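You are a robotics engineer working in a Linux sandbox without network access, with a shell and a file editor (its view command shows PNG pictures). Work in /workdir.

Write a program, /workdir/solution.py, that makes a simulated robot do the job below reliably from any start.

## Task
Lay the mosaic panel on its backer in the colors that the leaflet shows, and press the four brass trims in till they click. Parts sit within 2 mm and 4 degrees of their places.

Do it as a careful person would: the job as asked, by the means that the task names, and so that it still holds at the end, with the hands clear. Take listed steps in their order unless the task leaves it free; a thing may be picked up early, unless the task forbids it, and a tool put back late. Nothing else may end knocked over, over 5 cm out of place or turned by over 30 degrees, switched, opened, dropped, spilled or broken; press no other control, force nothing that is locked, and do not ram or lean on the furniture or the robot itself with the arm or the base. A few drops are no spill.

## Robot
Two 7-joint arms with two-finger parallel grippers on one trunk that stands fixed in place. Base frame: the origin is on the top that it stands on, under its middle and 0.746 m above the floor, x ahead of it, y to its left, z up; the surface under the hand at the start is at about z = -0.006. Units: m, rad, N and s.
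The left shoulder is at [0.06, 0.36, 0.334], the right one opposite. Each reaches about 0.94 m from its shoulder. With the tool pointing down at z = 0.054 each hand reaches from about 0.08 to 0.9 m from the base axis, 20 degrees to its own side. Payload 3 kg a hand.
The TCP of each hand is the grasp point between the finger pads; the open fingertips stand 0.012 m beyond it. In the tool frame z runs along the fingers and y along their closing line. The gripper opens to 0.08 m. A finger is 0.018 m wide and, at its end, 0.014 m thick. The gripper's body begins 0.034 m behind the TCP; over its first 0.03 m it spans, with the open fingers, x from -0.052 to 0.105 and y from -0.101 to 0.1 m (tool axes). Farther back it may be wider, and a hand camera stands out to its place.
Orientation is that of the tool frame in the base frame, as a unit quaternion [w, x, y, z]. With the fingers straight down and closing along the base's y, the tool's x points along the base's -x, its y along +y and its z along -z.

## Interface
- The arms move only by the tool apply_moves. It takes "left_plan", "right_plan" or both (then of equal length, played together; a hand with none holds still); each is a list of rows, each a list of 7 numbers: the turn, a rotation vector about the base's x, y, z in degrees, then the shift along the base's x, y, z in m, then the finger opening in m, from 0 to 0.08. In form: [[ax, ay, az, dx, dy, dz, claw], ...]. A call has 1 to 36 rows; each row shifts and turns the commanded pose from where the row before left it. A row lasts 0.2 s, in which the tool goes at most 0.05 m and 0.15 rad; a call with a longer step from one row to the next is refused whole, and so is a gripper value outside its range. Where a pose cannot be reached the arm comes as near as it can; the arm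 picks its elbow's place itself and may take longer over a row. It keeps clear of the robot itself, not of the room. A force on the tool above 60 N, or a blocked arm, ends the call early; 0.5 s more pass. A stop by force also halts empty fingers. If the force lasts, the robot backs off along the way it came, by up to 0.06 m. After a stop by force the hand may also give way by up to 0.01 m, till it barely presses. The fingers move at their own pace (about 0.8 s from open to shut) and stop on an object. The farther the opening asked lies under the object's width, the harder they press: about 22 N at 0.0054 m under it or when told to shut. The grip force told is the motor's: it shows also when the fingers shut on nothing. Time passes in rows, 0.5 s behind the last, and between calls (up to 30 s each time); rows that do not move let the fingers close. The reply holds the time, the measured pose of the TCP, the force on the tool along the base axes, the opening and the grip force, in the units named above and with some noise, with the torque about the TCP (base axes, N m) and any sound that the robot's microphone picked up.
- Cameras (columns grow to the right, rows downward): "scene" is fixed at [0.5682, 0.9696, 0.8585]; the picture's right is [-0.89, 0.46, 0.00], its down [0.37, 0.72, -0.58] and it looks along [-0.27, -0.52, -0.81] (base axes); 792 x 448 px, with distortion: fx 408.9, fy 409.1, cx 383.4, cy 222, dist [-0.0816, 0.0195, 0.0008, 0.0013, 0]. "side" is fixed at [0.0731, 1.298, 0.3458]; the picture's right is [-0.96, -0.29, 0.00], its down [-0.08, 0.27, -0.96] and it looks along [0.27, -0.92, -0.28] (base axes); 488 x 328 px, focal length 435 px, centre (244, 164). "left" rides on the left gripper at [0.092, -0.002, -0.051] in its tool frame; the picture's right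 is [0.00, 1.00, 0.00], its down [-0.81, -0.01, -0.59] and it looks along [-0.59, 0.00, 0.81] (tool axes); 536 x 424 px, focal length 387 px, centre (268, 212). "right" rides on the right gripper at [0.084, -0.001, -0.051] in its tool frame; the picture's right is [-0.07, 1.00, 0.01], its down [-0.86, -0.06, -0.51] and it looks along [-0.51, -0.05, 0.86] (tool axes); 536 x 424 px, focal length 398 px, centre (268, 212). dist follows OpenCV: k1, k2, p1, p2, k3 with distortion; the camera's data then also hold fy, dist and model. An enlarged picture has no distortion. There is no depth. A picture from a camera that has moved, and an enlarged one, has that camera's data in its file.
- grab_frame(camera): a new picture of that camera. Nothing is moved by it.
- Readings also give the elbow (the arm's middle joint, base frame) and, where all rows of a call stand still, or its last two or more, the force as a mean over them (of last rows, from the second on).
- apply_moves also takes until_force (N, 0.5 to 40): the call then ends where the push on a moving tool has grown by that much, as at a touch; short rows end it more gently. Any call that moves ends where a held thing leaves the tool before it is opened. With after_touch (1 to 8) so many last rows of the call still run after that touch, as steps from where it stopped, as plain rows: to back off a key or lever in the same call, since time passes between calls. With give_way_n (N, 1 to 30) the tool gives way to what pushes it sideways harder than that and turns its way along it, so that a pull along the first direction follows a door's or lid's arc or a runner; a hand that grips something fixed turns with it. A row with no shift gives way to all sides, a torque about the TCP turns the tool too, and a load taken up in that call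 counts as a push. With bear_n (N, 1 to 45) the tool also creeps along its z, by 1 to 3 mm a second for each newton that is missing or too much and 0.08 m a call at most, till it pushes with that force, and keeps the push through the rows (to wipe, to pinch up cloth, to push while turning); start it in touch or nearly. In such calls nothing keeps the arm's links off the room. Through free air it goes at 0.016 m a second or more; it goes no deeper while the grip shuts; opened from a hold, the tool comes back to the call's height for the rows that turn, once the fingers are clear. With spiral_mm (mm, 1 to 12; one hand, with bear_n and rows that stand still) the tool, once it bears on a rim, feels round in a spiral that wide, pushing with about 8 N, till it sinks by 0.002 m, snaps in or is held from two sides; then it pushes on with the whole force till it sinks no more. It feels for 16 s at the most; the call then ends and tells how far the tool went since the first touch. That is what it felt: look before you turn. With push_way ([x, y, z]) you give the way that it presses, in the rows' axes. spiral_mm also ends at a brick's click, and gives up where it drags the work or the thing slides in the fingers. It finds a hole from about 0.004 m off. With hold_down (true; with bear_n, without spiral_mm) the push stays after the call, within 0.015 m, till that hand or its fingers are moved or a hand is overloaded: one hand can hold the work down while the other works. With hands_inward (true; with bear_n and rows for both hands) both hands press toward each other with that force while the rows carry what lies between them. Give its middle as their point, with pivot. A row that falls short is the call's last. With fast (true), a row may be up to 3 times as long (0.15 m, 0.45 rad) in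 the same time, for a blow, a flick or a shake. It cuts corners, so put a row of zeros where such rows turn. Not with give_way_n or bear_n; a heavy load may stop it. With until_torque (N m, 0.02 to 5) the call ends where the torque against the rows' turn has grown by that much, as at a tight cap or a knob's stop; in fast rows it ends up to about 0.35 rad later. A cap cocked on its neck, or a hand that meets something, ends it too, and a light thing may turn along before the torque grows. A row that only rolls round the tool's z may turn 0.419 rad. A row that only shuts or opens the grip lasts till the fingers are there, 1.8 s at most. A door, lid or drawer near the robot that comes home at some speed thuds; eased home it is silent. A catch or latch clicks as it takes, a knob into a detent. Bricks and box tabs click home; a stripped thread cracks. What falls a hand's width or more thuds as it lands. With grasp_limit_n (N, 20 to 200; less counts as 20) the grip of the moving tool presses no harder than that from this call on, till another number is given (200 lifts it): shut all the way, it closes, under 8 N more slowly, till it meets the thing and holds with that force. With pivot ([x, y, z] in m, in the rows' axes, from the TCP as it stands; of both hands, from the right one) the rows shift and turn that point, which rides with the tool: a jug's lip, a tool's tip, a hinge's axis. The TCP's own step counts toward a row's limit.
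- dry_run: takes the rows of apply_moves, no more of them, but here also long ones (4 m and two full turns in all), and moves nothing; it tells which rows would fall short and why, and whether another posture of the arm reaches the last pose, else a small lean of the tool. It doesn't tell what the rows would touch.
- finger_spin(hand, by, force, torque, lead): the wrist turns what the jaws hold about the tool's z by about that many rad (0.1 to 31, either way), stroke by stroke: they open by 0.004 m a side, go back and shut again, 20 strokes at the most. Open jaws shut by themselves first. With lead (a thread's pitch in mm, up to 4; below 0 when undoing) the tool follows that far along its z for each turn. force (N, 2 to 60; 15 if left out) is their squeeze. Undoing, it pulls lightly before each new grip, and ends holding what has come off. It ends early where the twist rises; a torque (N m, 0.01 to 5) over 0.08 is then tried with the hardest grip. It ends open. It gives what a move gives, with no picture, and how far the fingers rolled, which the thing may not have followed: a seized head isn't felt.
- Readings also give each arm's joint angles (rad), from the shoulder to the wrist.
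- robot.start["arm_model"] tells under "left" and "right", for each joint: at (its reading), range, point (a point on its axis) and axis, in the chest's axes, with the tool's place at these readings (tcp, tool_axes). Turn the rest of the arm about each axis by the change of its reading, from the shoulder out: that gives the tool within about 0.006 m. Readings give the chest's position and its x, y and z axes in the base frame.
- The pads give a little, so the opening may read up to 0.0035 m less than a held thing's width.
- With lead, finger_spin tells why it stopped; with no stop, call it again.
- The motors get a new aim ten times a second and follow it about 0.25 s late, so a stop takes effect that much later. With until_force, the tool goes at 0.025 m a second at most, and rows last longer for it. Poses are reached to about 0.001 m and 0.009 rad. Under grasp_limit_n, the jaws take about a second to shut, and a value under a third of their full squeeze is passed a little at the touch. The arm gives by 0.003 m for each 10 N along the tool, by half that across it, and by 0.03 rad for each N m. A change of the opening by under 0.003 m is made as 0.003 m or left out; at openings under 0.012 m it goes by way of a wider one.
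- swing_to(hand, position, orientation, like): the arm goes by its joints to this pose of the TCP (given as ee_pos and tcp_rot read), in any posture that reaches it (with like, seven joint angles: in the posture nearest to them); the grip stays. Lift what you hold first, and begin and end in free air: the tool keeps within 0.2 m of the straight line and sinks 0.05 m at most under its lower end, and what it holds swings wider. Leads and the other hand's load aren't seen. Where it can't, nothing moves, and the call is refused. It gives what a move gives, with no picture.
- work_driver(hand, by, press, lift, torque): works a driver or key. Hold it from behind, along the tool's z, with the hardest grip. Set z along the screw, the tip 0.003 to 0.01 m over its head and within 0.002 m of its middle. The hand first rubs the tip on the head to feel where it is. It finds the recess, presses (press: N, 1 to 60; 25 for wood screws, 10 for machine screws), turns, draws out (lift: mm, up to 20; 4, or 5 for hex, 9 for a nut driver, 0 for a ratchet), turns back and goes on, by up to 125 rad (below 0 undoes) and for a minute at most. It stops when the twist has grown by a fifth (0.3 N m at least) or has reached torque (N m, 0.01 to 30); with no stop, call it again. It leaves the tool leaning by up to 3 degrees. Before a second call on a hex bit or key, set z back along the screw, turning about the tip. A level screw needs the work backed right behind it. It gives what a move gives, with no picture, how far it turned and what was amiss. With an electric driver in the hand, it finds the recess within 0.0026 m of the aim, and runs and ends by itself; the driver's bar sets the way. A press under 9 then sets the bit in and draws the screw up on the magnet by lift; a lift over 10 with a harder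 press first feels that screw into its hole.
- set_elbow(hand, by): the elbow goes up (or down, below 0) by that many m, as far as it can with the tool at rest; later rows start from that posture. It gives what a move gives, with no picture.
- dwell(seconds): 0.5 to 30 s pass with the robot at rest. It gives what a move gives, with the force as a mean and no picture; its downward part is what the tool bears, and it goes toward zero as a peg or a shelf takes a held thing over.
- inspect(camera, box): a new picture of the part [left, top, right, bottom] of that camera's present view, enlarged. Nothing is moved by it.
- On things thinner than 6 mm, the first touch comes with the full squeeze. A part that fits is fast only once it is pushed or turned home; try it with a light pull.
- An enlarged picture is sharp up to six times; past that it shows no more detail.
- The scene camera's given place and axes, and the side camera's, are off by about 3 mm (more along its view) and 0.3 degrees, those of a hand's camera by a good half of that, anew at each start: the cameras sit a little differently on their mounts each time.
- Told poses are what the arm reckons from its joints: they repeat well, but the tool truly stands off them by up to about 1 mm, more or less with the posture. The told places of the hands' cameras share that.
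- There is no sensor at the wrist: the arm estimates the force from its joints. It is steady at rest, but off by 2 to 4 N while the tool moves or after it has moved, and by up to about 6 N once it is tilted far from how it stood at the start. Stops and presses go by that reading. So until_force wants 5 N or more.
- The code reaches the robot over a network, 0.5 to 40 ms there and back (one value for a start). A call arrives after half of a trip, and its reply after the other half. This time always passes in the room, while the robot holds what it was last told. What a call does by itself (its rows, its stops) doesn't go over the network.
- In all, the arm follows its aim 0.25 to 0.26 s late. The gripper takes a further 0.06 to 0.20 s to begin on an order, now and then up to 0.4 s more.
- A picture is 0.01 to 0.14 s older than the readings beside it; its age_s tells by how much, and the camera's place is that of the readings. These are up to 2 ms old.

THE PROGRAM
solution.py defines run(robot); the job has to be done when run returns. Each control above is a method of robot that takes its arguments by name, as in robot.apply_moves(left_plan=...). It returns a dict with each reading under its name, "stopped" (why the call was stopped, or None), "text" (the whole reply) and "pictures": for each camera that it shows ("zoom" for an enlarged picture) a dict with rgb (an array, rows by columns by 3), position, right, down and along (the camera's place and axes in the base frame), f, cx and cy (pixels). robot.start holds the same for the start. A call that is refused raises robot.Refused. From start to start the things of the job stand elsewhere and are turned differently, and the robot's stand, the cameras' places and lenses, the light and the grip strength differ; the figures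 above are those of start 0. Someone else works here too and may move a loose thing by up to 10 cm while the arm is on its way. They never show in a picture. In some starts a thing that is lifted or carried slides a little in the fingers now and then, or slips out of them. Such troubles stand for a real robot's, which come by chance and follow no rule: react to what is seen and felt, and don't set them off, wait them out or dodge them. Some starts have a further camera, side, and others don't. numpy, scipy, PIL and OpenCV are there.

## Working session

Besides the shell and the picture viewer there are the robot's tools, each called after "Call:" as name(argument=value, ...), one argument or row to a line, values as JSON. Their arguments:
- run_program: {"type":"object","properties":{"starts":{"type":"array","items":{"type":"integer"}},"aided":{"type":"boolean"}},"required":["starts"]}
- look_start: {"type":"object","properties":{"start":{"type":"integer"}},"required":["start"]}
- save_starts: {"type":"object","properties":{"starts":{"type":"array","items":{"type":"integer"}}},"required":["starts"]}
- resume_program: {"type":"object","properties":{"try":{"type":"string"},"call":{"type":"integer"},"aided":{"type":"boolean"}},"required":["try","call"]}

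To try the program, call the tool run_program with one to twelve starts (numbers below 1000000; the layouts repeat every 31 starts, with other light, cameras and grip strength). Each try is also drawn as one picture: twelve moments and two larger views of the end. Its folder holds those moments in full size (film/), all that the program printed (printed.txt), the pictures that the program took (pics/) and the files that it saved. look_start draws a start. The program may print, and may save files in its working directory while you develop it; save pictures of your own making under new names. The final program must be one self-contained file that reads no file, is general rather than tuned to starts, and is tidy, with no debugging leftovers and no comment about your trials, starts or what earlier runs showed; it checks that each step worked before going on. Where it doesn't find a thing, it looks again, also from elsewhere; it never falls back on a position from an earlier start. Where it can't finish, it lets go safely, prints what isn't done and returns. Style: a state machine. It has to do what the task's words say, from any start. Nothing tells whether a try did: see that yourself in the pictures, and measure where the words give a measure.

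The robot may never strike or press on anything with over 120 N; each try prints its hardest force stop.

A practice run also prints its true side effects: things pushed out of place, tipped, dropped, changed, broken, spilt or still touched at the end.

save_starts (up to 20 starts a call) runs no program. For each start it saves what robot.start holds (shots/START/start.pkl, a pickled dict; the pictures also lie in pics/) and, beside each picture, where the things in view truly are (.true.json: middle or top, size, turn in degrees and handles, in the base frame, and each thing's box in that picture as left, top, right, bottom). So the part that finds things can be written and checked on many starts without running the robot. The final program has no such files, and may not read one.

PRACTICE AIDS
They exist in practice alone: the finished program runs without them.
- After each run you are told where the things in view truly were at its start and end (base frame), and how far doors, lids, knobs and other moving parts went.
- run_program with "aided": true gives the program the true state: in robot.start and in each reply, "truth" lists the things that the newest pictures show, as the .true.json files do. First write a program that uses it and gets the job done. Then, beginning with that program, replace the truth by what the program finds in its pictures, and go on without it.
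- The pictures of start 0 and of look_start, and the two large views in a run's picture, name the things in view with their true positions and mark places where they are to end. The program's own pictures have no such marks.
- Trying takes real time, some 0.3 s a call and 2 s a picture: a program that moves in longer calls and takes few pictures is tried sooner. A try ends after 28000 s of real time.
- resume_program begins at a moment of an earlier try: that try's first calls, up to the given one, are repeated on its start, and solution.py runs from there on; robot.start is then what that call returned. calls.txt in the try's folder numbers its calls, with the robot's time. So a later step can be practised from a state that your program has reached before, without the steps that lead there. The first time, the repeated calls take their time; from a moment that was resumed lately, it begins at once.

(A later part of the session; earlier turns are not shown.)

```bash
cd /workdir && cat src/h_job.py; cat dbg.py
```

```text
# --------------------------------------------------------------------------
# The job
# --------------------------------------------------------------------------

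SIDEWAYS = np.radians([90, -90])
STEEP = np.radians(-25)           # with this lean a hand's camera looks nearly straight down
GAUGE_VIEWS = ((90, 0, 0.24), (90, -25, 0.17), (180, 0, 0.26), (-90, 0, 0.16), (-90, -25, 0.27),
               (-135, 0, 0.3), (-110, 10, 0.24), (135, 0, 0.3))     # yaw, lean, distance
TILE_GRIP, TRIM_GRIP = 3.5 * MM, 4.5 * MM         # how far down its sides the fingers hold a part
MOST_SETBACKS, MOST_MOVES = 9, 25                 # with no slot filled in between


class Job:
    """The state machine. Each state is a method that returns the next state.

    clear > find > scout > gauge > survey > choose, and from there:
        pick > place > seat or latch > choose      lays a tile or a trim
        pick > put > choose, or drag > choose      makes room
        inspect > finish                           when all slots are filled
    A Setback in any state leads to let_go and from there to a fresh look at the table.
    """

    def __init__(self, robot):
        self.robot, self.room = robot, Room()
        self.arms = left, right = [Arm(robot, name, self.room) for name in HANDS]
        left.other, right.other = right, left
        self.backer = self.bench = self.mat_tint = self.move = self.slot = None
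        self.slots, self.parts = [], []
        self.slid = np.zeros(3)                   # how far the robot has slid the backer
        self.setbacks = self.moves = 0
        self.inspected = False

    def run(self):
        state = self.clear
        while state:
            try:
                state = state()
            except (Setback, self.robot.Refused) as trouble:
                print(f"{state.__name__}: {trouble}")
                self.setbacks += 1
                state = self.let_go

    # Looking

    def look(self, point, distance, yaws, leans, arm=None, near=None):
        """A view of a point from the handiest of the given sides."""
        options = []
        for one, yaw, (rank, lean) in itertools.product([arm] if arm else self.arms, yaws, enumerate(leans)):
            for q, strain in zip(*one.vantage(np.asarray(point, float), distance, yaw, lean)):
                way = np.abs(q - one.joints).max() if near is None else 4 * np.abs(q - near).max()
                options.append((strain + 0.3 * way + 0.6 * rank, one, q))
        if not options:
            raise Setback("no camera can be brought there")
        _, arm, q = min(options, key=lambda option: option[0])
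        arm.go(q)
        return arm.snap()

    def scan(self, ys):
        """Views from high above along the table; after each setback they are taken from a little elsewhere."""
        dx, dy = 0.04 * np.sin(2.4 * self.setbacks), 0.08 * np.sin(1.3 * self.setbacks)
        for arm in self.arms:
            arm.set_fingers(FULL_OPEN)
        for y in ys:
            with suppress(Setback):
                yield self.look([0.3 + dx, y + dy, self.room.table], 0.46, SIDEWAYS, [STEEP, 0])

    def grey(self, view):
        """How the backer's grey looks in a view."""
        return mat_colour(view, self.backer) / self.mat_tint

    def sizes(self, kinds):
        return {kind: SIZES[kind] * self.backer.scale for kind in kinds}

    def open_slots(self):
        return [slot for slot in self.slots if not slot.filled]

    def track_backer(self, arm=None):
        """Look at the whole backer and bring its pose up to date. Gives the view."""
        view = self.look(self.backer.box.pose.pos, 0.36, ALL_ROUND, [STEEP, 0], arm)
        for reach in (4 * MM, 12 * MM):
            backer, score = fit_backer(view, self.backer, self.slots, [], reach, (reach, FIXED, 8 * reach, FIXED))
            if score > 0.72:
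                self.backer = backer
                return view
        raise Setback("the backer is not where it was")

    def track_part(self, part, arm, near):
        """Look at a part from close by and bring its pose up to date."""
        box = part.box
        leans = [0, STEEP, -STEEP] if part.kind in TILES else [STEEP, 0, -STEEP]
        view = self.look(box.pose.pos, 0.1 + 0.95 * box.size[0], box.pose.yaw + ALL_ROUND, leans, arm, near)
        found = find_parts(view, {part.kind: box.size}, box.pose.pos - box.size[2] / 2 * UP, box.size[0] / 2 + 0.04,
                           self.grey(view), lambda other: np.linalg.norm(other.pose.pos - box.pose.pos) < 0.02)
        if not found or colour_gap(found[0].tint, TINTS[part.colour]) > 0.35:
            raise Setback(f"the {part.colour} {part.kind} is not where it was")
        part.box = found[0].box
        return float(np.abs(part.box.pose.pos - box.pose.pos).max())

    # States: getting to know the table

    def clear(self):
        """Lift both hands over the leaflet stands and take them aside."""
        for arm in self.arms:
            arm.rise(max(0.0, 0.36 - arm.pose.pos[2]))
        for arm in self.arms:
            arm.park()
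        return self.find

    def find(self):
        """Search the table for the backer, outward from its last place or from the middle."""
        first = self.backer.pose.pos[1] if self.backer else 0.05
        for view in self.scan(first + 0.14 * np.array([0, -1, 1, 2, 3, -2, -3, 4, -4, 5, -5])):
            if backer := find_backer(view, self.room.table):
                if self.bench:
                    self.backer = Backer(backer.pose, self.backer.scale)
                    return self.survey
                self.backer, self.room.middle = backer, backer.pose.pos[1]
                self.mat_tint = mat_colour(view, backer) / view.usual_colour(backer.face())
                return self.scout
        raise Setback("the backer is nowhere to be seen")

    def scout(self):
        """See where the leaflet stands begin, and read the leaflet."""
        y = self.backer.pose.pos[1]
        views = list(self.scan(y + np.linspace(0.36, -0.36, 5)))
        self.room.foot_y, self.room.foot_x = find_stands(views, self.backer)
        readings = [rows for view in views for rows in read_leaflet(view)]
        for at in y + np.array([-0.2, -0.1, 0.1, 0.3, -0.4]):
            rows = max(readings, key=readings.count, default=None)
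            if readings.count(rows) > 1:
                self.slots = make_slots(rows)
                return self.gauge
            readings += read_leaflet(self.look([self.room.foot(at), at, 0.05], 0.38, ALL_ROUND[3:6], [0]))
        raise Setback("the leaflet cannot be read")

    def gauge(self):
        """Measure the backer's size and height, and how the cameras truly sit on the hands."""
        postures = {arm: [] for arm in self.arms}
        for arm, (yaw, lean, distance) in itertools.product(self.arms, GAUGE_VIEWS):
            q, strain = arm.vantage(self.backer.box.pose.pos, distance, *np.radians([yaw, lean]))
            postures[arm] += [q[strain.argmin()]] if len(q) else []

        def views_of(arm):
            for q in postures[arm][:5]:
                arm.go(q)
                yield arm.snap()

        first, second = sorted(self.arms, key=lambda arm: np.linalg.norm(arm.model.shoulder - self.backer.pose.pos))
        views = list(views_of(first))
        _, backer = calibrate(views, self.backer, (0.02, 0.02, 0.05, 0.03))
        crest = backer.to_world([0, ROW_PITCH / 2, PLATE[2] + RIB_HIGH])
        error = self.feel(first, crest, backer.pose.yaw + np.delete(ALL_ROUND, [0, 4]), 12 * MM)
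        first.rise(0.04)
        if abs(error) > 5 * MM:
            raise Setback("the backer is not at the height at which it was seen")
        first.mount, self.backer = calibrate(views, backer.changed([0, 0, error, 0, 0]), (0.02, 0.3 * MM, 0.05, 0.03))
        self.room.table = self.backer.pose.pos[2]
        if len(postures[second]) > 1:
            second.mount, _ = calibrate(list(views_of(second)), self.backer, (0.7 * MM, 0.5 * MM, 0.003, 0.001))
        self.bench = Box(flat_pose(0.37, self.backer.pose.pos[1] + 0.03, self.room.table, 0), np.array([0.5, 0.8, 0]))
        return self.survey

    def feel(self, arm, point, yaws, depth):
        """Touch down on a point with the shut fingers; gives how much higher than the point they stop."""
        poses = [tool_pose(point + TIP * UP, yaw) for yaw in yaws]
        q, strain = map(np.concatenate, zip(*(arm.postures([pose, pose.raised(HOVER)]) for pose in poses)))
        if not len(q):
            raise Setback("the hand has no room there")
        arm.set_fingers(0)
        arm.go(q[np.argmin(strain + 0.3 * np.abs(q - arm.joints).max(1))])
        return arm.touch(point[2] - depth) - point[2]

    def survey(self):
        """Find the backer again, and a loose part for each open slot: on the table or else fallen on the backer."""
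        try:
            above = self.track_backer()
        except Setback:
            self.setbacks += 1
            return self.find if self.setbacks < MOST_SETBACKS else self.finish
        slots, backer, y = self.open_slots(), self.backer, self.bench.pose.pos[1]
        sizes, laid = self.sizes({slot.kind for slot in slots}), [backer.seat(s) for s in self.slots if s.filled]

        def on_table(box):
            return box.gap(backer.box) > -4 * MM and self.room.stand_gap(box) > -0.015 and abs(box.pose.pos[1] - y) < 0.53

        def on_backer(box):
            return box.gap(backer.box) < 0 and all(np.linalg.norm((box.pose.pos - seat.pose.pos)[:2]) > 4 * MM
                                                   for seat in laid)

        sightings = []
        for stations in (np.linspace(-0.39, 0.36, 6), np.linspace(0.44, -0.46, 7)) if slots else ():
            for view in self.scan(y + stations):
                sightings += find_parts(view, sizes, aim_point(view, self.room.table), 0.33, self.grey(view), on_table)
            self.parts = merge_parts(sightings, slots)
            if len(self.parts) == len(slots):
                break
        return self.choose

    def choose(self):
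        """Decide on the next move: the leaflet's steps go in their order, then the backer goes back to its place."""
        planner, slots = Planner(self.arms, self.backer, self.parts, self.bench), self.open_slots()
        self.moves += 1
        if self.moves > MOST_MOVES:
            return self.finish
        if slots:
            self.move = planner.next_move([slot for slot in slots if slot.step == slots[0].step])
        elif np.linalg.norm(self.slid) > 0.025:
            self.move = planner.first_step(lambda: planner.slides_by(-self.slid))
        else:
            return self.inspect
        return self.drag if self.move.drags else self.pick

    # States: moving things

    def pick(self):
        """Grip the chosen part and lift it."""
        move, arm, part = self.move, self.move.arm, self.move.part
        span, planned = grip_span(part.box, move.grip), part.box
        arm.set_fingers(span + 2 * PLAY)
        if self.track_part(part, arm, move.start) > 4 * MM:
            return self.choose
        box = part.box = min(half_turns(part.box), key=lambda way: abs(wrap(way.pose.yaw - planned.pose.yaw)))
        arm.aim((box.pose * move.grip).raised(HOVER - box.size[2]), move.start)
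        floor = arm.touch(box.bottom - 6 * MM)
        if floor > box.bottom + 3 * MM + FINGER_WIDE / 2 * np.sin(move.grip.tilt):
            raise Setback("something lies under the fingers")
        box = box.shifted((floor - box.bottom) * UP) if move.slot else box
        depth = TILE_GRIP if part.kind in TILES else TRIM_GRIP
        arm.rise_to(box.top - depth if move.slot else floor + 2 * MM)
        arm.set_fingers(0)
        seen = arm.pose.to_local(box.pose.pos) * [1, 0, 1]
        arm.load = Box(Pose(seen, move.grip.rot.T), box.size)
        arm.rise(self.room.table + PASSING_HEIGHT + 6 * MM - box.bottom)
        self.check_grip()
        self.parts.remove(part)
        return self.place if move.slot else self.put

    def check_grip(self):
        if not -4 * MM < self.move.arm.width - grip_span(self.move.goal, self.move.grip) < 1.5 * MM:
            raise Setback(f"the {self.move.part.kind} is not held as it should be")

    def put(self):
        """Set the held part down at its new place on the table."""
        move = self.move
        self.set_down(move.arm, move.goal, move.end)
        self.parts.append(replace(move.part, box=move.goal))
        return self.choose

    def set_down(self, arm, goal, like):
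        arm.aim((goal.pose * arm.load.pose.inverse()).raised(HOVER), like)
        expected = arm.tip - HOVER
        if arm.width < 4 * MM or arm.touch(expected - 6 * MM) > expected + 5 * MM:
            raise Setback("the part did not come down on the table")
        self.release(arm)
        arm.rise(0.05)

    @staticmethod
    def release(arm):
        arm.set_fingers(arm.width + 2 * PLAY + MM)
        arm.load = None

    def drag(self):
        """Slide a part or the backer over the mat under the fingertips."""
        move, arm, part = self.move, self.move.arm, self.move.part
        before = part.box if part else self.backer.box
        box = self.track(move.start)
        if np.linalg.norm(box.pose.pos - before.pose.pos) > 4 * MM:
            return self.choose
        arm.set_fingers(move.opening)
        arm.aim((before.pose * move.grip).shifted(box.pose.pos - before.pose.pos + 16 * MM * UP), move.start)
        arm.touch(box.top - 8 * MM)
        jammed = arm.play(arm.rows() * 3 + arm.rows(move.goal.pose.pos - box.pose.pos, speed=0.035),
                          bear_n=min(30, (8 if part else 14) + 8 * self.setbacks))
        arm.rise(0.05)
        if part:
            part.box = move.goal
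        else:
            self.backer = Backer(self.backer.pose.shifted(move.goal.pose.pos - box.pose.pos), self.backer.scale)
            self.slid += move.goal.pose.pos - box.pose.pos
        if jammed:
            raise Setback("it would not slide")
        arm.set_fingers(FULL_OPEN)
        after = self.track(move.end)
        self.slid += 0 if part else after.pose.pos - move.goal.pose.pos
        if np.linalg.norm(after.pose.pos - box.pose.pos) < 4 * MM:
            raise Setback("it would not slide")
        return self.choose

    def track(self, near):
        """The box of the thing that is being moved, as it is seen now."""
        if self.move.part:
            self.track_part(self.move.part, self.move.arm, near)
            return self.move.part.box
        self.track_backer(self.move.arm)
        return self.backer.box

    def place(self):
        """Bring the held part over its slot, line it up by sight and let it down."""
        move, arm, slot = self.move, self.move.arm, self.move.slot
        arm.aim((move.goal.pose * arm.load.pose.inverse()).raised(HOVER), move.end)
        view = arm.snap()
        self.check_grip()
        held, held_score = fit_box(view, Box(arm.pose * arm.load.pose, arm.load.size), 6 * MM,
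                                   (5 * MM, 0.4 * MM, 0.25 * MM, 0.003, 0.01, 0.005))
        backer, score = fit_backer(view, self.backer, self.slots, [held.grown(MM)], 1.6 * MM,
                                   (1.5 * MM, 0.5 * MM, 0.005, FIXED))
        if score < 0.5:
            raise Setback("the backer is not where it was")
        if held_score < 0.4:
            raise Setback(f"the {slot.kind} has shifted in the fingers")
        self.backer = Backer(flat_pose(*backer.pose.pos[:2], self.room.table, backer.pose.yaw), backer.scale)
        seat = self.backer.seat(slot)
        level = arm.tip - (held.bottom - seat.bottom)
        arm.aim(tool_pose(arm.pose.pos + (seat.pose.pos - held.pose.pos) * [1, 1, 0],
                          arm.pose.yaw + wrap(seat.pose.yaw - arm.pose.yaw, np.pi)), arm.joints)
        arm.clicked = False
        lack = arm.touch(level - 5 * MM) - level
        if lack > (6.5 * MM if slot.kind in TILES else 1.5 * MM) and not arm.clicked:
            raise Setback(f"the {slot.kind} does not go down into its place")
        if slot.kind in TILES:
            arm.rise_to(arm.tip + 1.2 * MM)
        self.release(arm)
        return self.seat if slot.kind in TILES else self.latch

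    def seat(self):
        """Wipe over the tile, which pushes a raised edge in, and feel whether it lies flush."""
        arm, slot = self.move.arm, self.move.slot
        top = self.backer.seat(slot).top
        arm.rise_to(max(arm.tip, top + 1.3 * MM))
        arm.set_fingers(0)
        if arm.width > 4 * MM:
            raise Setback(f"the {slot} stands proud")
        arm.rise(4 * MM)
        if abs(arm.touch(top - 4 * MM) - top) > 1.6 * MM:
            raise Setback(f"the {slot} does not lie flush")
        return self.done_with(slot)

    def latch(self):
        """Press on the trim, ever harder, till it has clicked."""
        arm, slot = self.move.arm, self.move.slot
        top = self.backer.seat(slot).top
        arm.rise(top + 7 * MM - arm.tip)
        arm.set_fingers(0)
        arm.touch(top - 4 * MM)
        for force in (12, 12, 12, 10):
            arm.press(force)
            if arm.clicked:
                break
        if not arm.clicked or abs(arm.tip - top) > 1.6 * MM:
            raise Setback(f"the {slot} has not clicked")
        return self.done_with(slot)

    def done_with(self, slot):
        slot.filled = True
        self.setbacks = self.moves = 0
        self.move.arm.rise(0.045)
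        return self.choose

    # States: ending

    def inspect(self):
        """Compare the finished panel with the leaflet."""
        view = self.track_backer()
        self.inspected = True
        return self.finish

    def let_go(self):
        """After a setback: put down what is held and lift the hands."""
        for arm in self.arms:
            if arm.load and arm.width > 4 * MM:
                with suppress(Setback, self.robot.Refused):
                    arm.rise(max(0.0, self.room.table + 0.06 - arm.tip))
                    self.set_down(arm, self.move.part.box, self.move.start)
            with suppress(Setback, self.robot.Refused):
                if arm.load and arm.width > 4 * MM:
                    arm.touch(self.room.table - 5 * MM)
            with suppress(self.robot.Refused):
                self.release(arm)
                arm.rise(max(0.0, self.room.table + 0.07 - arm.tip))
        if self.setbacks >= MOST_SETBACKS:
            return self.finish
        return self.survey if self.bench else self.find

    def finish(self):
        for arm in self.arms:
            with suppress(Setback, self.robot.Refused):
                arm.park()
        if self.inspected:
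            print("The mosaic is laid and all four trims have clicked.")
        else:
            print("Not done:", ", ".join(map(str, self.open_slots())) or "the last check" if self.slots else "the panel")


def run(robot):
    Job(robot).run()


# ---- development hook ----
import pickle, time as _time
np.set_printoptions(precision=4, suppress=True, linewidth=200)
_REC = []
_JOB = []
_N = [0]
_STOP = 3
def _t():
    j = _JOB[0]
    return max(a.reply["time_s"] for a in j.arms)
_F = open("log.txt", "w", buffering=1)
_print = print
_SAY = []
def print(*a):
    _print(*a, file=_F)
    if not str(a[0])[0].isdigit() and not str(a[0]).startswith(" "): _SAY.append(("%.0f " % _t() + " ".join(map(str, a)))[:90])
def _log(*a):
    print("   ", *a)
def _wrap(owner, name, after):
    get = owner.__getitem__ if isinstance(owner, dict) else lambda n: getattr(owner, n)
    f = get(name)
    def g(*a, **k):
        r = f(*a, **k); after(r, *a, **k); return r
    g.__name__ = name
    if isinstance(owner, dict): owner[name] = g
    else: setattr(owner, name, g)
def _pp(p): return (p.pos.copy(), p.rot.copy())
def _bx(b): return (*_pp(b.pose), b.size.copy())
def _snap(v, arm):
    j = _JOB[0]
    v.n = len(_REC)
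    _REC.append(dict(state=_JOB[1], hand=arm.name, rgb=v.rgb.astype(np.uint8), told=_pp(v.told), pose=_pp(v.pose), f=v.focal, c=v.centre,
                     blockers=[_bx(b) for b in v.blockers], tool=_pp(arm.pose), load=arm.load and _bx(arm.load), t=_t(),
                     backer=j.backer and (*_pp(j.backer.pose), j.backer.scale), filled=[s.filled for s in j.slots],
                     slot=j.move and j.move.slot and j.slots.index(j.move.slot), part=j.move and j.move.part and _bx(j.move.part.box),
                     mat_tint=j.mat_tint, truth=_TRUTH[0]))
_wrap(Arm, "snap", _snap)
_TRUTH = [None]
def _take(r, arm, reply):
    if reply.get("heard") or (r and "as much as was asked" not in str(r)): _log("heard", reply.get("heard"), "| stopped", str(r)[:90])
_wrap(Arm, "take", _take)
_wrap(Arm, "touch", lambda r, arm, low: _log("touch %.1f over table, %.1f over lowest" % ((r - arm.room.table) / MM, (r - low) / MM)))
def _fb(r, view, backer, slots, blockers, reach, spread):
    _log("#%d fit_backer %.2f reach %.1f d" % (view.n, r[1], reach / MM), ((r[0].pose.pos - backer.pose.pos) / MM).round(1), "%.2f deg" % np.degrees(wrap(r[0].pose.yaw - backer.pose.yaw)))
_wrap(globals(), "fit_backer", _fb)
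def _fx(r, view, box, reach, spread):
    if _JOB[1] != "survey":
        _log("#%d fit_box %.2f d" % (view.n, r[1]), (box.pose.to_local(r[0].pose.pos) / MM).round(1), np.degrees(turn_vector(box.pose.rot.T @ r[0].pose.rot)).round(1))
_wrap(globals(), "fit_box", _fx)
_wrap(Job, "check_grip", lambda r, j: _log("width %.1f" % ((j.move.arm.width - grip_span(j.move.goal, j.move.grip)) / MM)))
def _state(name):
    f = getattr(Job, name)
    def g(j):
        _JOB[:] = [j, name]
        print("%6.1f %s" % (_t(), name)) if name not in ("choose",) else None
        t = _time.process_time()
        if name == "let_go":
            _N[0] += 1
            if _N[0] >= _STOP: j.setbacks = 99
        r = f(j)
        if name == "choose" and r in (j.pick, j.drag):
            m = j.move; box = m.part.box if m.part else j.backer.box
            print("%6.1f CHOOSE" % _t(), m.arm.name, "drag" if m.drags else m.slot or "carry", m.part and m.part.kind, box.pose.pos[:2].round(3), (m.goal.pose.pos - box.pose.pos)[:2].round(3),
                  "lean %.0f cost %.1f cpu %.1f" % (np.degrees(m.grip.tilt), m.cost, _time.process_time() - t))
        if name == "gauge":
            _log("backer", j.backer.pose.pos, "%.2f deg scale %.4f" % (np.degrees(j.backer.pose.yaw), j.backer.scale), [(a.mount.pos / MM).round(1) for a in j.arms])
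        if name == "survey" and r == j.choose:
            _log("parts %d of %d, cpu %.1f" % (len(j.parts), len(j.open_slots()), _time.process_time() - t))
            if len(j.open_slots()) == 19 and not hasattr(j, "_lay"):
                j._lay = 1
                pickle.dump(dict(foot=(j.room.foot_y, j.room.foot_x), backer=(*j.backer.pose.pos, j.backer.pose.yaw, j.backer.scale),
                                 parts=[(p.kind, p.colour, *p.box.pose.pos, p.box.pose.yaw) for p in j.parts]), open("lay.pkl", "wb"))
        return r
    g.__name__ = name
    setattr(Job, name, g)
for _n in "clear find scout gauge survey choose pick put drag place seat latch inspect let_go finish".split():
    _state(_n)
class _Robot:
    def __init__(s, r): s._r = r
    def __getattr__(s, n): return getattr(s._r, n)
    def grab_frame(s, **k):
        r = s._r.grab_frame(**k); _TRUTH[0] = r.get("truth"); return r
    def apply_moves(s, **k):
        r = s._r.apply_moves(**k)
        if "bear_n" in k:
            h = "left" if "left_plan" in k else "right"
            _log("bear", k["bear_n"], r[h + "_ft_force"], r["text"].split("chest axes")[1].split("\n", 1)[-1][:300].replace("\n", " / "))
        return r
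    def swing_to(s, **k):
        arm = _JOB[0].arms[HANDS.index(k["hand"])]; q0 = arm.joints
        e = dict(t=_t(), q0=q0, other=arm.other.joints, **k); _SW.append(e)
        try:
            r = s._r.swing_to(**k)
        except s._r.Refused as x:
            e["refused"] = str(x); _log("REFUSED", k["hand"], np.round(k["position"], 3), np.round(k["like"], 2), str(x)[:300]); raise
        e["q1"] = q1 = np.array(r[k["hand"] + "_joint angles"]); e["text"] = r["text"]
        if np.abs(q1 - k["like"]).max() > 0.15:
            _log("ASTRAY t=%.1f" % r["time_s"], k["hand"], np.round(k["position"], 3), "from", q0.round(2), "like", np.round(k["like"], 2), "got", q1.round(2))
        return r
_SW = []
def run(robot):
    try:
        Job(_Robot(robot)).run()
    finally:
        for e in _REC: e["rgb"] = cv2.imencode(".png", e["rgb"])[1]
        pickle.dump(_REC, open("rec.pkl", "wb")); pickle.dump(_SW, open("sw.pkl", "wb"))
        _print("; ".join(_SAY[-6:]))
```

```bash
cd /workdir && cat src/e_vision.py src/f_find.py
```

```text
# --------------------------------------------------------------------------
# Vision
# --------------------------------------------------------------------------

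FIXED = 1e-5                      # as a spread: the fit leaves this value as it is

# Lightness and two hues. The hues count more, as a glossy black tile can be just as light as the mat.
TONES = np.array([[0.6, 0.6, 0.6], [3.2, -3.2, 0.0], [0.8, 0.8, -1.6]]) / 110


def pick_pixels(image, pixels):
    """Bilinear look-up of an array of pixel positions."""
    at = (pixels - 0.5).astype(np.float32).reshape(-1, pixels.shape[-2], 2)
    found = cv2.remap(image, at, None, cv2.INTER_LINEAR, borderMode=cv2.BORDER_REPLICATE)
    return found.reshape(*pixels.shape[:-1], *image.shape[2:])


def camera_pose(picture):
    axes = np.stack([picture["right"], picture["down"], picture["along"]], 1)
    return Pose(np.array(picture["position"], float), Rotation.from_matrix(axes).as_matrix())


class View:
    """A picture of a hand camera, with the camera's pose and the boxes that block its sight."""

    def __init__(self, picture, mount, blockers):
        self.rgb = picture["rgb"].astype(np.float32)
        self.tones = cv2.GaussianBlur(cv2.transform(self.rgb, TONES), (0, 0), 0.6)
        self.told = camera_pose(picture)
        self.pose = self.told * mount
        self.focal, self.centre = picture["f"], np.array([picture["cx"], picture["cy"]])
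        self.shape = np.array(self.rgb.shape[1::-1])
        self.blockers = list(blockers)

    def project(self, points):
        local = self.pose.to_local(points)
        return self.centre + self.focal * local[..., :2] / np.maximum(local[..., 2:], 1e-3)

    def sees(self, points, blockers=()):
        pixels = self.project(points)
        seen = np.all((pixels > 3) & (pixels < self.shape - 3), -1)
        for box in (*self.blockers, *blockers):
            seen &= ~box.hides(self.pose.pos, points)
        return seen

    def colours(self, points):
        return pick_pixels(self.rgb, self.project(points))

    def usual_colour(self, points, blockers=()):
        """The median colour of those of the points that are in sight, or None."""
        seen = self.sees(points, blockers)
        return np.median(self.colours(points)[seen], 0) + 1 if seen.sum() > 8 else None

    def greenness(self, points, blockers):
        """A picture of how much greener each pixel is than the points, in light and shade alike."""
        grey = self.usual_colour(points, blockers)
        rgb = self.rgb / (128 if grey is None else grey)
        return cv2.GaussianBlur(4 * (rgb[..., 1] - rgb[..., 0]), (0, 0), 0.6)


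def pieces(start, end, length, trim, beside=((0, 0, 0),)):
    """A line, less trim at both ends, cut into pieces.

    Each is a row of its middle, its half vector and the offsets of four edges that run along it.
    """
    span = np.linalg.norm(end - start)
    way = (end - start) / span
    count = max(1, int(round((span - 2 * trim) / length)))
    half = (span - 2 * trim) / count / 2
    rows = np.tile(np.vstack([start, way * half, np.resize(beside, (4, 3))]), (count, 1, 1))
    rows[:, 0] += way * (trim + half * (2 * np.arange(count)[:, None] + 1))
    return rows


@dataclass
class Sightings:
    """Where pieces of a model's lines were found in a view."""
    view: View
    points: np.ndarray       # in the model's frame
    ways: np.ndarray         # along the line, in the model's frame
    normals: np.ndarray      # across the line, in the picture
    pixels: np.ndarray
    weights: np.ndarray
    reach: np.ndarray        # how far it was looked for, in pixels

    def misses(self, points):
        return np.sum((self.view.project(points) - self.pixels) * self.normals, 1)

    def trust(self, misses):
        scatter = np.maximum(0.5, self.reach / 4)
        return self.weights / scatter ** 2 / (1 + (0.6 * misses / scatter) ** 2) ** 2


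def sight(view, pose, lines, reach, blockers, scale=1.0, greenness=None):
    """Look across each piece of a model for its pattern of edges, whichever of their sides is the lighter.

    With greenness, only an edge counts that is greener on the right of its line.
    """
    ends = pose.to_world((lines[:, :1] + np.linspace(-1, 1, 7)[:, None] * lines[:, 1:2]) * scale)
    beside = pose.to_world((lines[:, :1] + lines[:, 2:]) * scale)
    seen = view.sees(np.concatenate([ends[:, ::6], beside], 1), blockers).all(1)
    if not seen.any():
        return None
    lines, ends = lines[seen], ends[seen]
    along = view.project(ends)
    normals = (along[:, -1] - along[:, 0])[:, ::-1] * [1, -1]
    normals /= np.linalg.norm(normals, axis=1, keepdims=True) + 1e-9
    shifts = np.sum((view.project(beside[seen]) - along[:, 3:4]) * normals[:, None], 2)
    reach = np.clip(reach * view.focal / view.pose.to_local(ends[:, 3])[:, 2], 1.5, 30)

    span = np.ceil(reach.max() + np.abs(shifts).max()) + 4
    across = np.arange(-span - 0.75, span + 0.8, 0.5)[:, None] * normals[:, None, None]
    profile = pick_pixels(view.tones if greenness is None else greenness, along[:, :, None] + across).mean(1)
    steps = profile[:, :-3] - profile[:, 3:]
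    contrast = np.linalg.norm(steps, axis=2) if greenness is None else np.maximum(steps, 0)
    offsets = np.arange(-np.ceil(reach.max()) - 1, np.ceil(reach.max()) + 1.1, 0.5)
    row = np.arange(len(lines))
    where = np.broadcast_arrays(row[:, None, None], 2 * (shifts[..., None] + offsets + span))
    response = ndimage.map_coordinates(contrast / (contrast + 0.3), where, order=1).mean(1)

    inner = response[:, 1:-1]
    peaks = (inner >= response[:, :-2]) & (inner > response[:, 2:]) & (np.abs(offsets[1:-1]) <= reach[:, None])
    best = np.argmax(peaks * inner * np.exp(-0.3 * (offsets[1:-1] / reach[:, None]) ** 2), 1) + 1
    before, peak, after = response[row, best - 1], response[row, best], response[row, best + 1]
    found = offsets[best] + 0.25 * np.clip((after - before) / (2 * peak - before - after + 1e-9), -1, 1)
    weights = peaks.any(1) * peak ** 2 / (peak ** 2 + 0.13 ** 2)
    return Sightings(view, lines[:, 0], lines[:, 1], normals, along[:, 3] + found[:, None] * normals, weights, reach)


def fit_lines(look, misses, spread, reach):
    """Robust least squares for values that are expected within spread of zero.

    look(values, width) sights a model, in ever narrower bands; misses(values, sightings) compares it with them.
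    Returns the values and, of the pieces last sighted, their middles, their ways and how well they agree (0 to 1).
    """
    values, stiffness, found = np.zeros(len(spread)), np.asarray(spread, float) ** -2, []
    for width in np.geomspace(reach, MM, 2 + int(np.ceil(1.5 * np.log2(reach / MM)))):
        found = [sightings for sightings in look(values, width) if sightings]
        if not found:
            return values, np.zeros((1, 3)), np.zeros((1, 3)), np.zeros(1)
        for _ in range(3):
            each = misses(values, found)
            now, weights = np.concatenate(each), np.concatenate([s.trust(m) for s, m in zip(found, each)])
            slope = np.stack([np.concatenate(misses(values + 1e-5 * unit, found)) - now
                              for unit in np.eye(len(values))], 1) / 1e-5
            gram = slope.T @ (weights[:, None] * slope) + np.diag(stiffness)
            values = values - np.linalg.solve(gram, slope.T @ (weights * now) + stiffness * values)
    results = [(s.points, s.ways, s.weights * np.exp(-(m / np.maximum(1.2, 0.6 * s.reach)) ** 4))
               for s, m in zip(found, misses(values, found))]
    return values, *map(np.concatenate, zip(*results))


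def fit_score(agreement, groups):
    """From 0 to 1: half of it tells how well all pieces agree, half how well the worst group of them does."""
    return float(agreement.mean() + min(agreement[group].mean() if group.any() else 0.5 for group in groups)) / 2


def backer_outline(eye, top_only):
    """Pieces of the backer's outline as an eye (given in the backer's frame) sees it, less the red mark."""
    edges = []
    for axis, side in itertools.product((0, 1), (-1, 1)):
        out = side * np.eye(3)[axis]
        way, half = np.cross(UP, out) * PLATE / 2, PLATE[axis] / 2
        profile = ((half - BEVEL, 0), (half, BEVEL), (half, PLATE[2] - BEVEL), (half - BEVEL, PLATE[2]),
                   (FIELD[axis] / 2 + CHANNEL + RIB_CREST / 2, PLATE[2] + RIB_HIGH))
        far, high = max(profile[2 * top_only:], key=lambda corner: (corner[0] - eye @ out) / (eye[2] - corner[1]))
        edges.append(pieces(far * out + high * UP - way, far * out + high * UP + way, 5 * MM, 8 * MM))
    edges = np.concatenate(edges)
    return edges[(np.abs(edges[:, 0, 0]) > MARK / 2 + 5 * MM) | (edges[:, 0, 1] > 0)]


def rib_edges(slots, eye):
    """Pieces of the ribs that an eye (given in the backer's frame) sees from one side."""
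    edges = []
    for start, end in np.pad(rib_lines(slots), ((0, 0), (0, 0), (0, 1)), constant_values=PLATE[2] + RIB_HIGH):
        out = np.cross(end - start, UP) / np.linalg.norm(end - start)
        slant = (eye - start) @ out / (eye - start)[2]
        if abs(slant) > 0.2:
            out *= np.sign(slant) / 2
            foot = out * RIB_THICK - RIB_HIGH * UP
            edges.append(pieces(start, end, 7 * MM, 2.5 * MM,
                                (foot, foot + RIB_WALL * UP, out * RIB_CREST, -out * RIB_CREST)))
    return np.concatenate(edges)


def sight_backer(view, backer, slots, width, blockers):
    """In a wide band, look for the backer's outline against the mat; in a narrow one, for its rim and ribs."""
    eye = backer.pose.to_local(view.pose.pos) / backer.scale
    hiding = [*blockers, *(backer.seat(slot).grown((MM / 2, MM / 2, 0)) for slot in slots if slot.filled)]
    if width > 1.7 * MM:
        searches = [(backer_outline(eye, False), view.greenness(backer.face(), hiding))]
    else:
        searches = [(backer_outline(eye, True), None)] + [(rib_edges(slots, eye), None)] * bool(slots)
    return [sight(view, backer.pose, lines, width, hiding, backer.scale, greenness) for lines, greenness in searches]


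def fit_backer(view, backer, slots, blockers, reach, spread):
    """Refine the backer on its edges, within spread (shift, height, yaw, scale). Also gives a score from 0 to 1."""
    shift, height, yaw, scale = spread

    def look(values, width):
        return sight_backer(view, backer.changed(values), slots, width, blockers)

    def misses(values, found):
        return [s.misses(backer.changed(values).to_world(s.points)) for s in found]

    values, _, ways, agreement = fit_lines(look, misses, [shift, shift, height, yaw, scale], reach)
    return backer.changed(values), fit_score(agreement, ways.T[:2] != 0)


def box_edges(size, eye):
    """Pieces of the upper edges of a box, with the lower ones that an eye (given in the box's frame) can see."""
    edges = []
    for axis, side in itertools.product((0, 1), (-1, 1)):
        out, way = side * np.eye(3)[axis], np.eye(3)[1 - axis] * size / 2
        rim = (out + UP) * size / 2
        shows_side = (eye - rim) @ out > 0.15 * (eye - rim)[2]
        edges.append(pieces(rim - way, rim + way, max(4 * MM, size[1 - axis] / 9), 1.8 * MM,
                            (0 * UP, -size * UP * shows_side)))
    return np.concatenate(edges)


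def fit_box(view, box, reach, spread):
    """Refine a box on its edges, within spread (three shifts, three turns). Also gives a score from 0 to 1."""
    size = box.size - 0.6 * BEVEL

    def look(values, width):
        at = box.pose.nudged(values)
        return [sight(view, at, box_edges(size, at.to_local(view.pose.pos)), width, [])]

    def misses(values, found):
        return [s.misses(box.pose.nudged(values).to_world(s.points)) for s in found]

    values, points, _, agreement = fit_lines(look, misses, spread, reach)
    sides = (points / size).T[:2]
    return Box(box.pose.nudged(values), box.size), fit_score(agreement, np.vstack([sides, -sides]) > 0.499)


def rectangles(view, middle, radius, sizes, step, contrast, least):
    """Rectangles of the given sizes whose outlines show in the level plane through middle.

    Returns (score, key of the size, pose), the best first.
    """
    points = grid(Pose(middle, np.eye(3)), radius, radius, step)
    blur = 0.4 * step * view.focal / np.linalg.norm(view.pose.pos - middle)
    plan = pick_pixels(cv2.GaussianBlur(view.tones, (0, 0), blur), view.project(points))
    seen = view.sees(points).astype(np.float32)
    size, centre = len(plan), len(plan) // 2
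    best = {key: np.zeros((2, size, size), np.float32) for key in sizes}
    for degrees in np.arange(0, 180, 2.5):
        warp = cv2.getRotationMatrix2D((centre, centre), degrees, 1)
        image = cv2.warpAffine(plan, warp, (size, size))
        valid = cv2.erode(cv2.warpAffine(seen, warp, (size, size)), np.ones((5, 5))) > 0.99
        steps = [cv2.blur(cv2.Sobel(image, -1, dx, 1 - dx, ksize=1), (5 - 4 * dx, 1 + 4 * dx)) for dx in (1, 0)]
        steps = [np.sqrt(cv2.transform(s * s, np.ones((1, 3)))) for s in steps]
        ends, sides = (np.clip(a - 0.5 * b, 0, None) ** 2 * valid for a, b in (steps, steps[::-1]))
        ends, sides = ends / (ends + contrast ** 2), sides / (sides + contrast ** 2)
        for key, (length, width, _) in sizes.items():
            long, wide = round(length / step), round(width / step)
            end = cv2.blur(ends, (1, int(0.8 * wide) | 1))
            side = cv2.blur(sides, (int(0.9 * long) | 1, 1))
            four = [np.roll(end, long // 2, 1), np.roll(end, long // 2 - long, 1),
                    np.roll(side, wide // 2, 0), np.roll(side, wide // 2 - wide, 0)]
            crossing = cv2.dilate(end, np.ones((1, max(1, long - 9))))
            score = np.minimum.reduce(four) / 2 + sum(four) / 8 - 0.15 * crossing
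            score[:, :long // 2] = score[:, -long // 2:] = 0
            score = cv2.warpAffine(score, warp, (size, size), flags=cv2.WARP_INVERSE_MAP | cv2.INTER_NEAREST)
            better = score > best[key][0]
            best[key][0][better], best[key][1][better] = score[better], np.radians(degrees)
    found = []
    for key, (score, yaw) in best.items():
        for row, column in np.argwhere((score > least) & (score >= ndimage.maximum_filter(score, 7))):
            found.append((float(score[row, column]), key, Pose(points[row, column], turn_z(float(yaw[row, column])))))
    return sorted(found, key=lambda item: -item[0])


def aim_point(view, height):
    """Where the middle of the picture meets the level plane at that height."""
    way = view.pose.rot[:, 2]
    return view.pose.pos + way * (height - view.pose.pos[2]) / way[2]


def find_backer(view, table):
    """The backer in a view from high above, or None. Its scale and height are rough."""
    sizes = {scale: PLATE * scale for scale in np.arange(0.84, 1.17, 0.015)}
    for _, scale, pose in rectangles(view, aim_point(view, table + PLATE[2]), 0.4, sizes, 3.5 * MM, 0.5, 0.25)[:8]:
        guess = Backer(pose.raised(-PLATE[2]), scale)
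        backer, score = fit_backer(view, guess, [], [], 6 * MM, (0.01, FIXED, 0.05, 0.03))
        if not view.sees(backer.box.corners()).all() or score < 0.45:
            continue
        strip = view.colours(grid(backer.pose.raised(PLATE[2]), 0.025, PLATE[1] / 2 * backer.scale + 2 * MM, MM))
        redness = np.log(strip[..., 0].mean(1) + 10) - np.log(strip[..., 1].mean(1) + 10)
        near, far = redness[:8].max(), redness[-8:].max()
        if abs(near - far) > 0.25:
            return Backer(backer.pose * flat_pose(0, 0, 0, np.pi * (near < far)), backer.scale)
    return None


def calibrate(views, backer, spread):
    """A hand camera's true mount and the backer, from that camera's views of the backer out of several poses."""
    shift, height, yaw, scale = spread

    def mount(values):
        return Pose(values[5:8], turn(values[8:11]))

    def settle(values):
        for view, slack in zip(views, values[11:].reshape(-1, 6)):
            view.pose = (view.told * mount(values)).nudged(slack)
        return backer.changed(values)

    def look(values, width):
        at = settle(values)
        return [sightings for view in views for sightings in sight_backer(view, at, [], width, [])]

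    def misses(values, found):
        at = settle(values)
        return [s.misses(at.to_world(s.points)) for s in found]

    spread = ([shift, shift, height, yaw, scale] + [2.5 * MM] * 3 + [0.004] * 3
              + ([0.15 * MM] * 3 + [0.0005] * 3) * len(views))
    values, _, _, agreement = fit_lines(look, misses, spread, 12 * MM)
    if agreement.mean() < 0.6:
        raise Setback("the backer was not seen well enough to gauge the camera")
    return mount(values), settle(values)


def find_stands(views, backer):
    """The line where the mat ends at the feet of the stands, as arrays of y and x."""
    step, (x, y, table) = 3 * MM, backer.pose.pos
    points = grid(flat_pose(x + 0.14, y, table, 0), 0.16, 0.54, step)
    feet = []
    for view in views:
        shade = np.log((view.colours(points) + 1) / mat_colour(view, backer))
        other = (shade[..., 0] - shade[..., 1] > 0.12) | (np.abs(shade[..., 1]) > 0.5)
        seen = view.sees(points, [backer.box])
        stand = ndimage.binary_opening(ndimage.binary_fill_holes(other & seen), np.ones((16, 16)))
        first = stand.argmax(1)
        before = np.arange(len(first)), np.maximum(first - 2, 0)
        feet.append(np.where((first > 2) & view.sees(points[before]), points[0, first, 0], np.nan))
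    feet = np.array(feet)
    known = np.isfinite(feet).any(0)
    if known.sum() < 30:
        raise Setback("the leaflet stands were not seen")
    foot_y, foot_x = points[known, 0, 1], np.nanmedian(feet[:, known], 0)
    slope = np.median((foot_x[25:] - foot_x[:-25]) / (foot_y[25:] - foot_y[:-25]))
    beyond = foot_x - slope * foot_y
    beyond = np.clip(ndimage.median_filter(beyond, 15), *np.median(beyond) + [-0.04, 0.04])
    return foot_y, slope * foot_y + ndimage.minimum_filter(beyond, 25) - step


def mat_colour(view, backer):
    _, y, table = aim_point(view, backer.pose.pos[2])
    area = grid(flat_pose(backer.pose.pos[0] - 0.06, y, table, 0), 0.14, 0.25, 0.01).reshape(-1, 3)
    colour = view.usual_colour(area[np.abs(area[:, 1] - backer.pose.pos[1]) < 0.47], [backer.box])
    if colour is None:
        raise Setback("the mat is out of sight")
    return colour


def colour_gap(tint, pattern):
    """How unlike two colours are. Lightness counts little, as gloss changes it."""
    red, green, blue = np.subtract(tint, pattern)
    return float(np.linalg.norm([red - green, green - blue, (red + green + blue) / 10]))


def top_colour(view, box):
    return view.usual_colour(grid(box.pose * flat_pose(0, 0, box.size[2] / 2, 0), *box.size[:2] * 0.35, 2 * MM))


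def find_parts(view, sizes, middle, radius, grey, wanted):
    """The parts that lie on the level of the point middle and within radius of it, where wanted(box) allows them."""
    parts, high = [], np.mean([size[2] for size in sizes.values()])
    for score, kind, pose in rectangles(view, middle + high * UP, radius, sizes, 2 * MM, 0.12, 0.55):
        box = Box(pose.raised(sizes[kind][2] / 2 - high), sizes[kind])
        if wanted(box) and all(box.gap(part.box) > -4 * MM for part in parts):
            box, fit = fit_box(view, box, 4 * MM, (5 * MM, 5 * MM, FIXED, FIXED, FIXED, 0.1))
            colour = top_colour(view, box)
            if score + fit > 1.25 and colour is not None:
                parts.append(Part(kind, box, colour / grey, score + fit))
    return parts


def merge_parts(sightings, slots):
    """One part for each of the slots that it can fill, out of sightings that may repeat or contradict each other."""
    parts = []
    for part in sorted(sightings, key=lambda part: -part.score):
        same = next((other for other in parts if part.box.gap(other.box) < -4 * MM), None)
        if same is None:
            parts.append(part)
        elif same.kind == part.kind:
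            same.tint = min(same.tint, part.tint, key=sum)
    cost = np.array([[colour_gap(part.tint, TINTS[slot.colour]) - 0.2 * part.score if part.kind == slot.kind else 9
                      for slot in slots] for part in parts]).reshape(len(parts), len(slots))
    pairs = [(i, j) for i, j in zip(*linear_sum_assignment(np.minimum(cost, 0))) if cost[i, j] < 0]
    return [replace(parts[i], colour=slots[j].colour) for i, j in pairs]


def brass_frames(rgb):
    """The corners, clockwise, of the closed brass frames in a picture."""
    rgb = cv2.GaussianBlur(rgb, (0, 0), 0.7) / np.percentile(rgb, 97, (0, 1))
    brass = (rgb[..., :2].min(2) - rgb[..., 2] > 0.24 * rgb.max(2) + 0.02).astype(np.uint8)
    brass = cv2.morphologyEx(brass, cv2.MORPH_CLOSE, np.ones((5, 5)))
    frames = []
    for contour in cv2.findContours(brass, cv2.RETR_EXTERNAL, cv2.CHAIN_APPROX_SIMPLE)[0]:
        hull = cv2.convexHull(contour)
        if cv2.contourArea(contour) > max(1500, 0.85 * cv2.contourArea(hull), 0.035 * cv2.arcLength(hull, True) ** 2):
            corners = cv2.approxPolyN(hull, 4).reshape(4, 2).astype(np.float32)
            frames.append(corners if cv2.contourArea(corners, True) > 0 else corners[::-1])
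    return frames


def read_figure(rgb, corners):
    """The rows of (kind, colour) in the leaflet's figure of the finished panel, or None if it is unclear."""
    margin, half = 30, (FIELD / 2 + (CHANNEL + SIZES["long trim"][1]) / 2) / MM
    middle = half + margin
    upright = np.float32(middle + half * [[-1, -1], [1, -1], [1, 1], [-1, 1]])
    turned = np.array([cv2.warpPerspective(rgb, cv2.getPerspectiveTransform(np.roll(corners, k, 0), upright),
                                           (2 * middle).astype(int)) for k in range(4)])

    def patch(figure, left, top, right, bottom):
        (left, top), (right, bottom) = np.round(middle + [[left, top], [right, bottom]]).astype(int)
        return figure[top:bottom, left:right]

    def mark(figure):
        red, green, blue = patch(figure, -25, half[1], 25, half[1] + 18).mean(1).T
        return np.max(red - green - np.abs(green - blue))

    figure = max(turned / np.percentile(turned[0], 80, (0, 1)), key=mark)
    layouts = [kinds for count in (3, 4) for kinds in itertools.product(TILES, repeat=count)
               if abs(sum(SIZES[kind][0] + JOINT for kind in kinds) - FIELD[0]) < MM]

    def reading(number, kinds):
        row, worst, y = [], 0.0, (number - ROWS // 2) * ROW_PITCH / MM
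        joints = (np.cumsum([0] + [SIZES[kind][0] + JOINT for kind in kinds]) - FIELD[0] / 2) / MM
        for kind, (left, right) in zip(kinds, itertools.pairwise(joints)):
            inks = np.median(patch(figure, left + 9, y - 4, right - 9, y + 4), 0)
            gap, colour = min((max(colour_gap(ink, INKS[colour]) for ink in inks), colour) for colour in INKS)
            row.append((kind, colour))
            worst = max(worst, gap)
        return worst, tuple(row)

    gaps, rows = zip(*(min(reading(number, kinds) for kinds in layouts) for number in range(ROWS)))
    return rows if max(gaps) < 0.16 and mark(figure) > 0.02 else None


def read_leaflet(view):
    """The readings of all figures of the finished panel that a view shows."""
    return [rows for corners in brass_frames(view.rgb) if (rows := read_figure(view.rgb, corners))]
```

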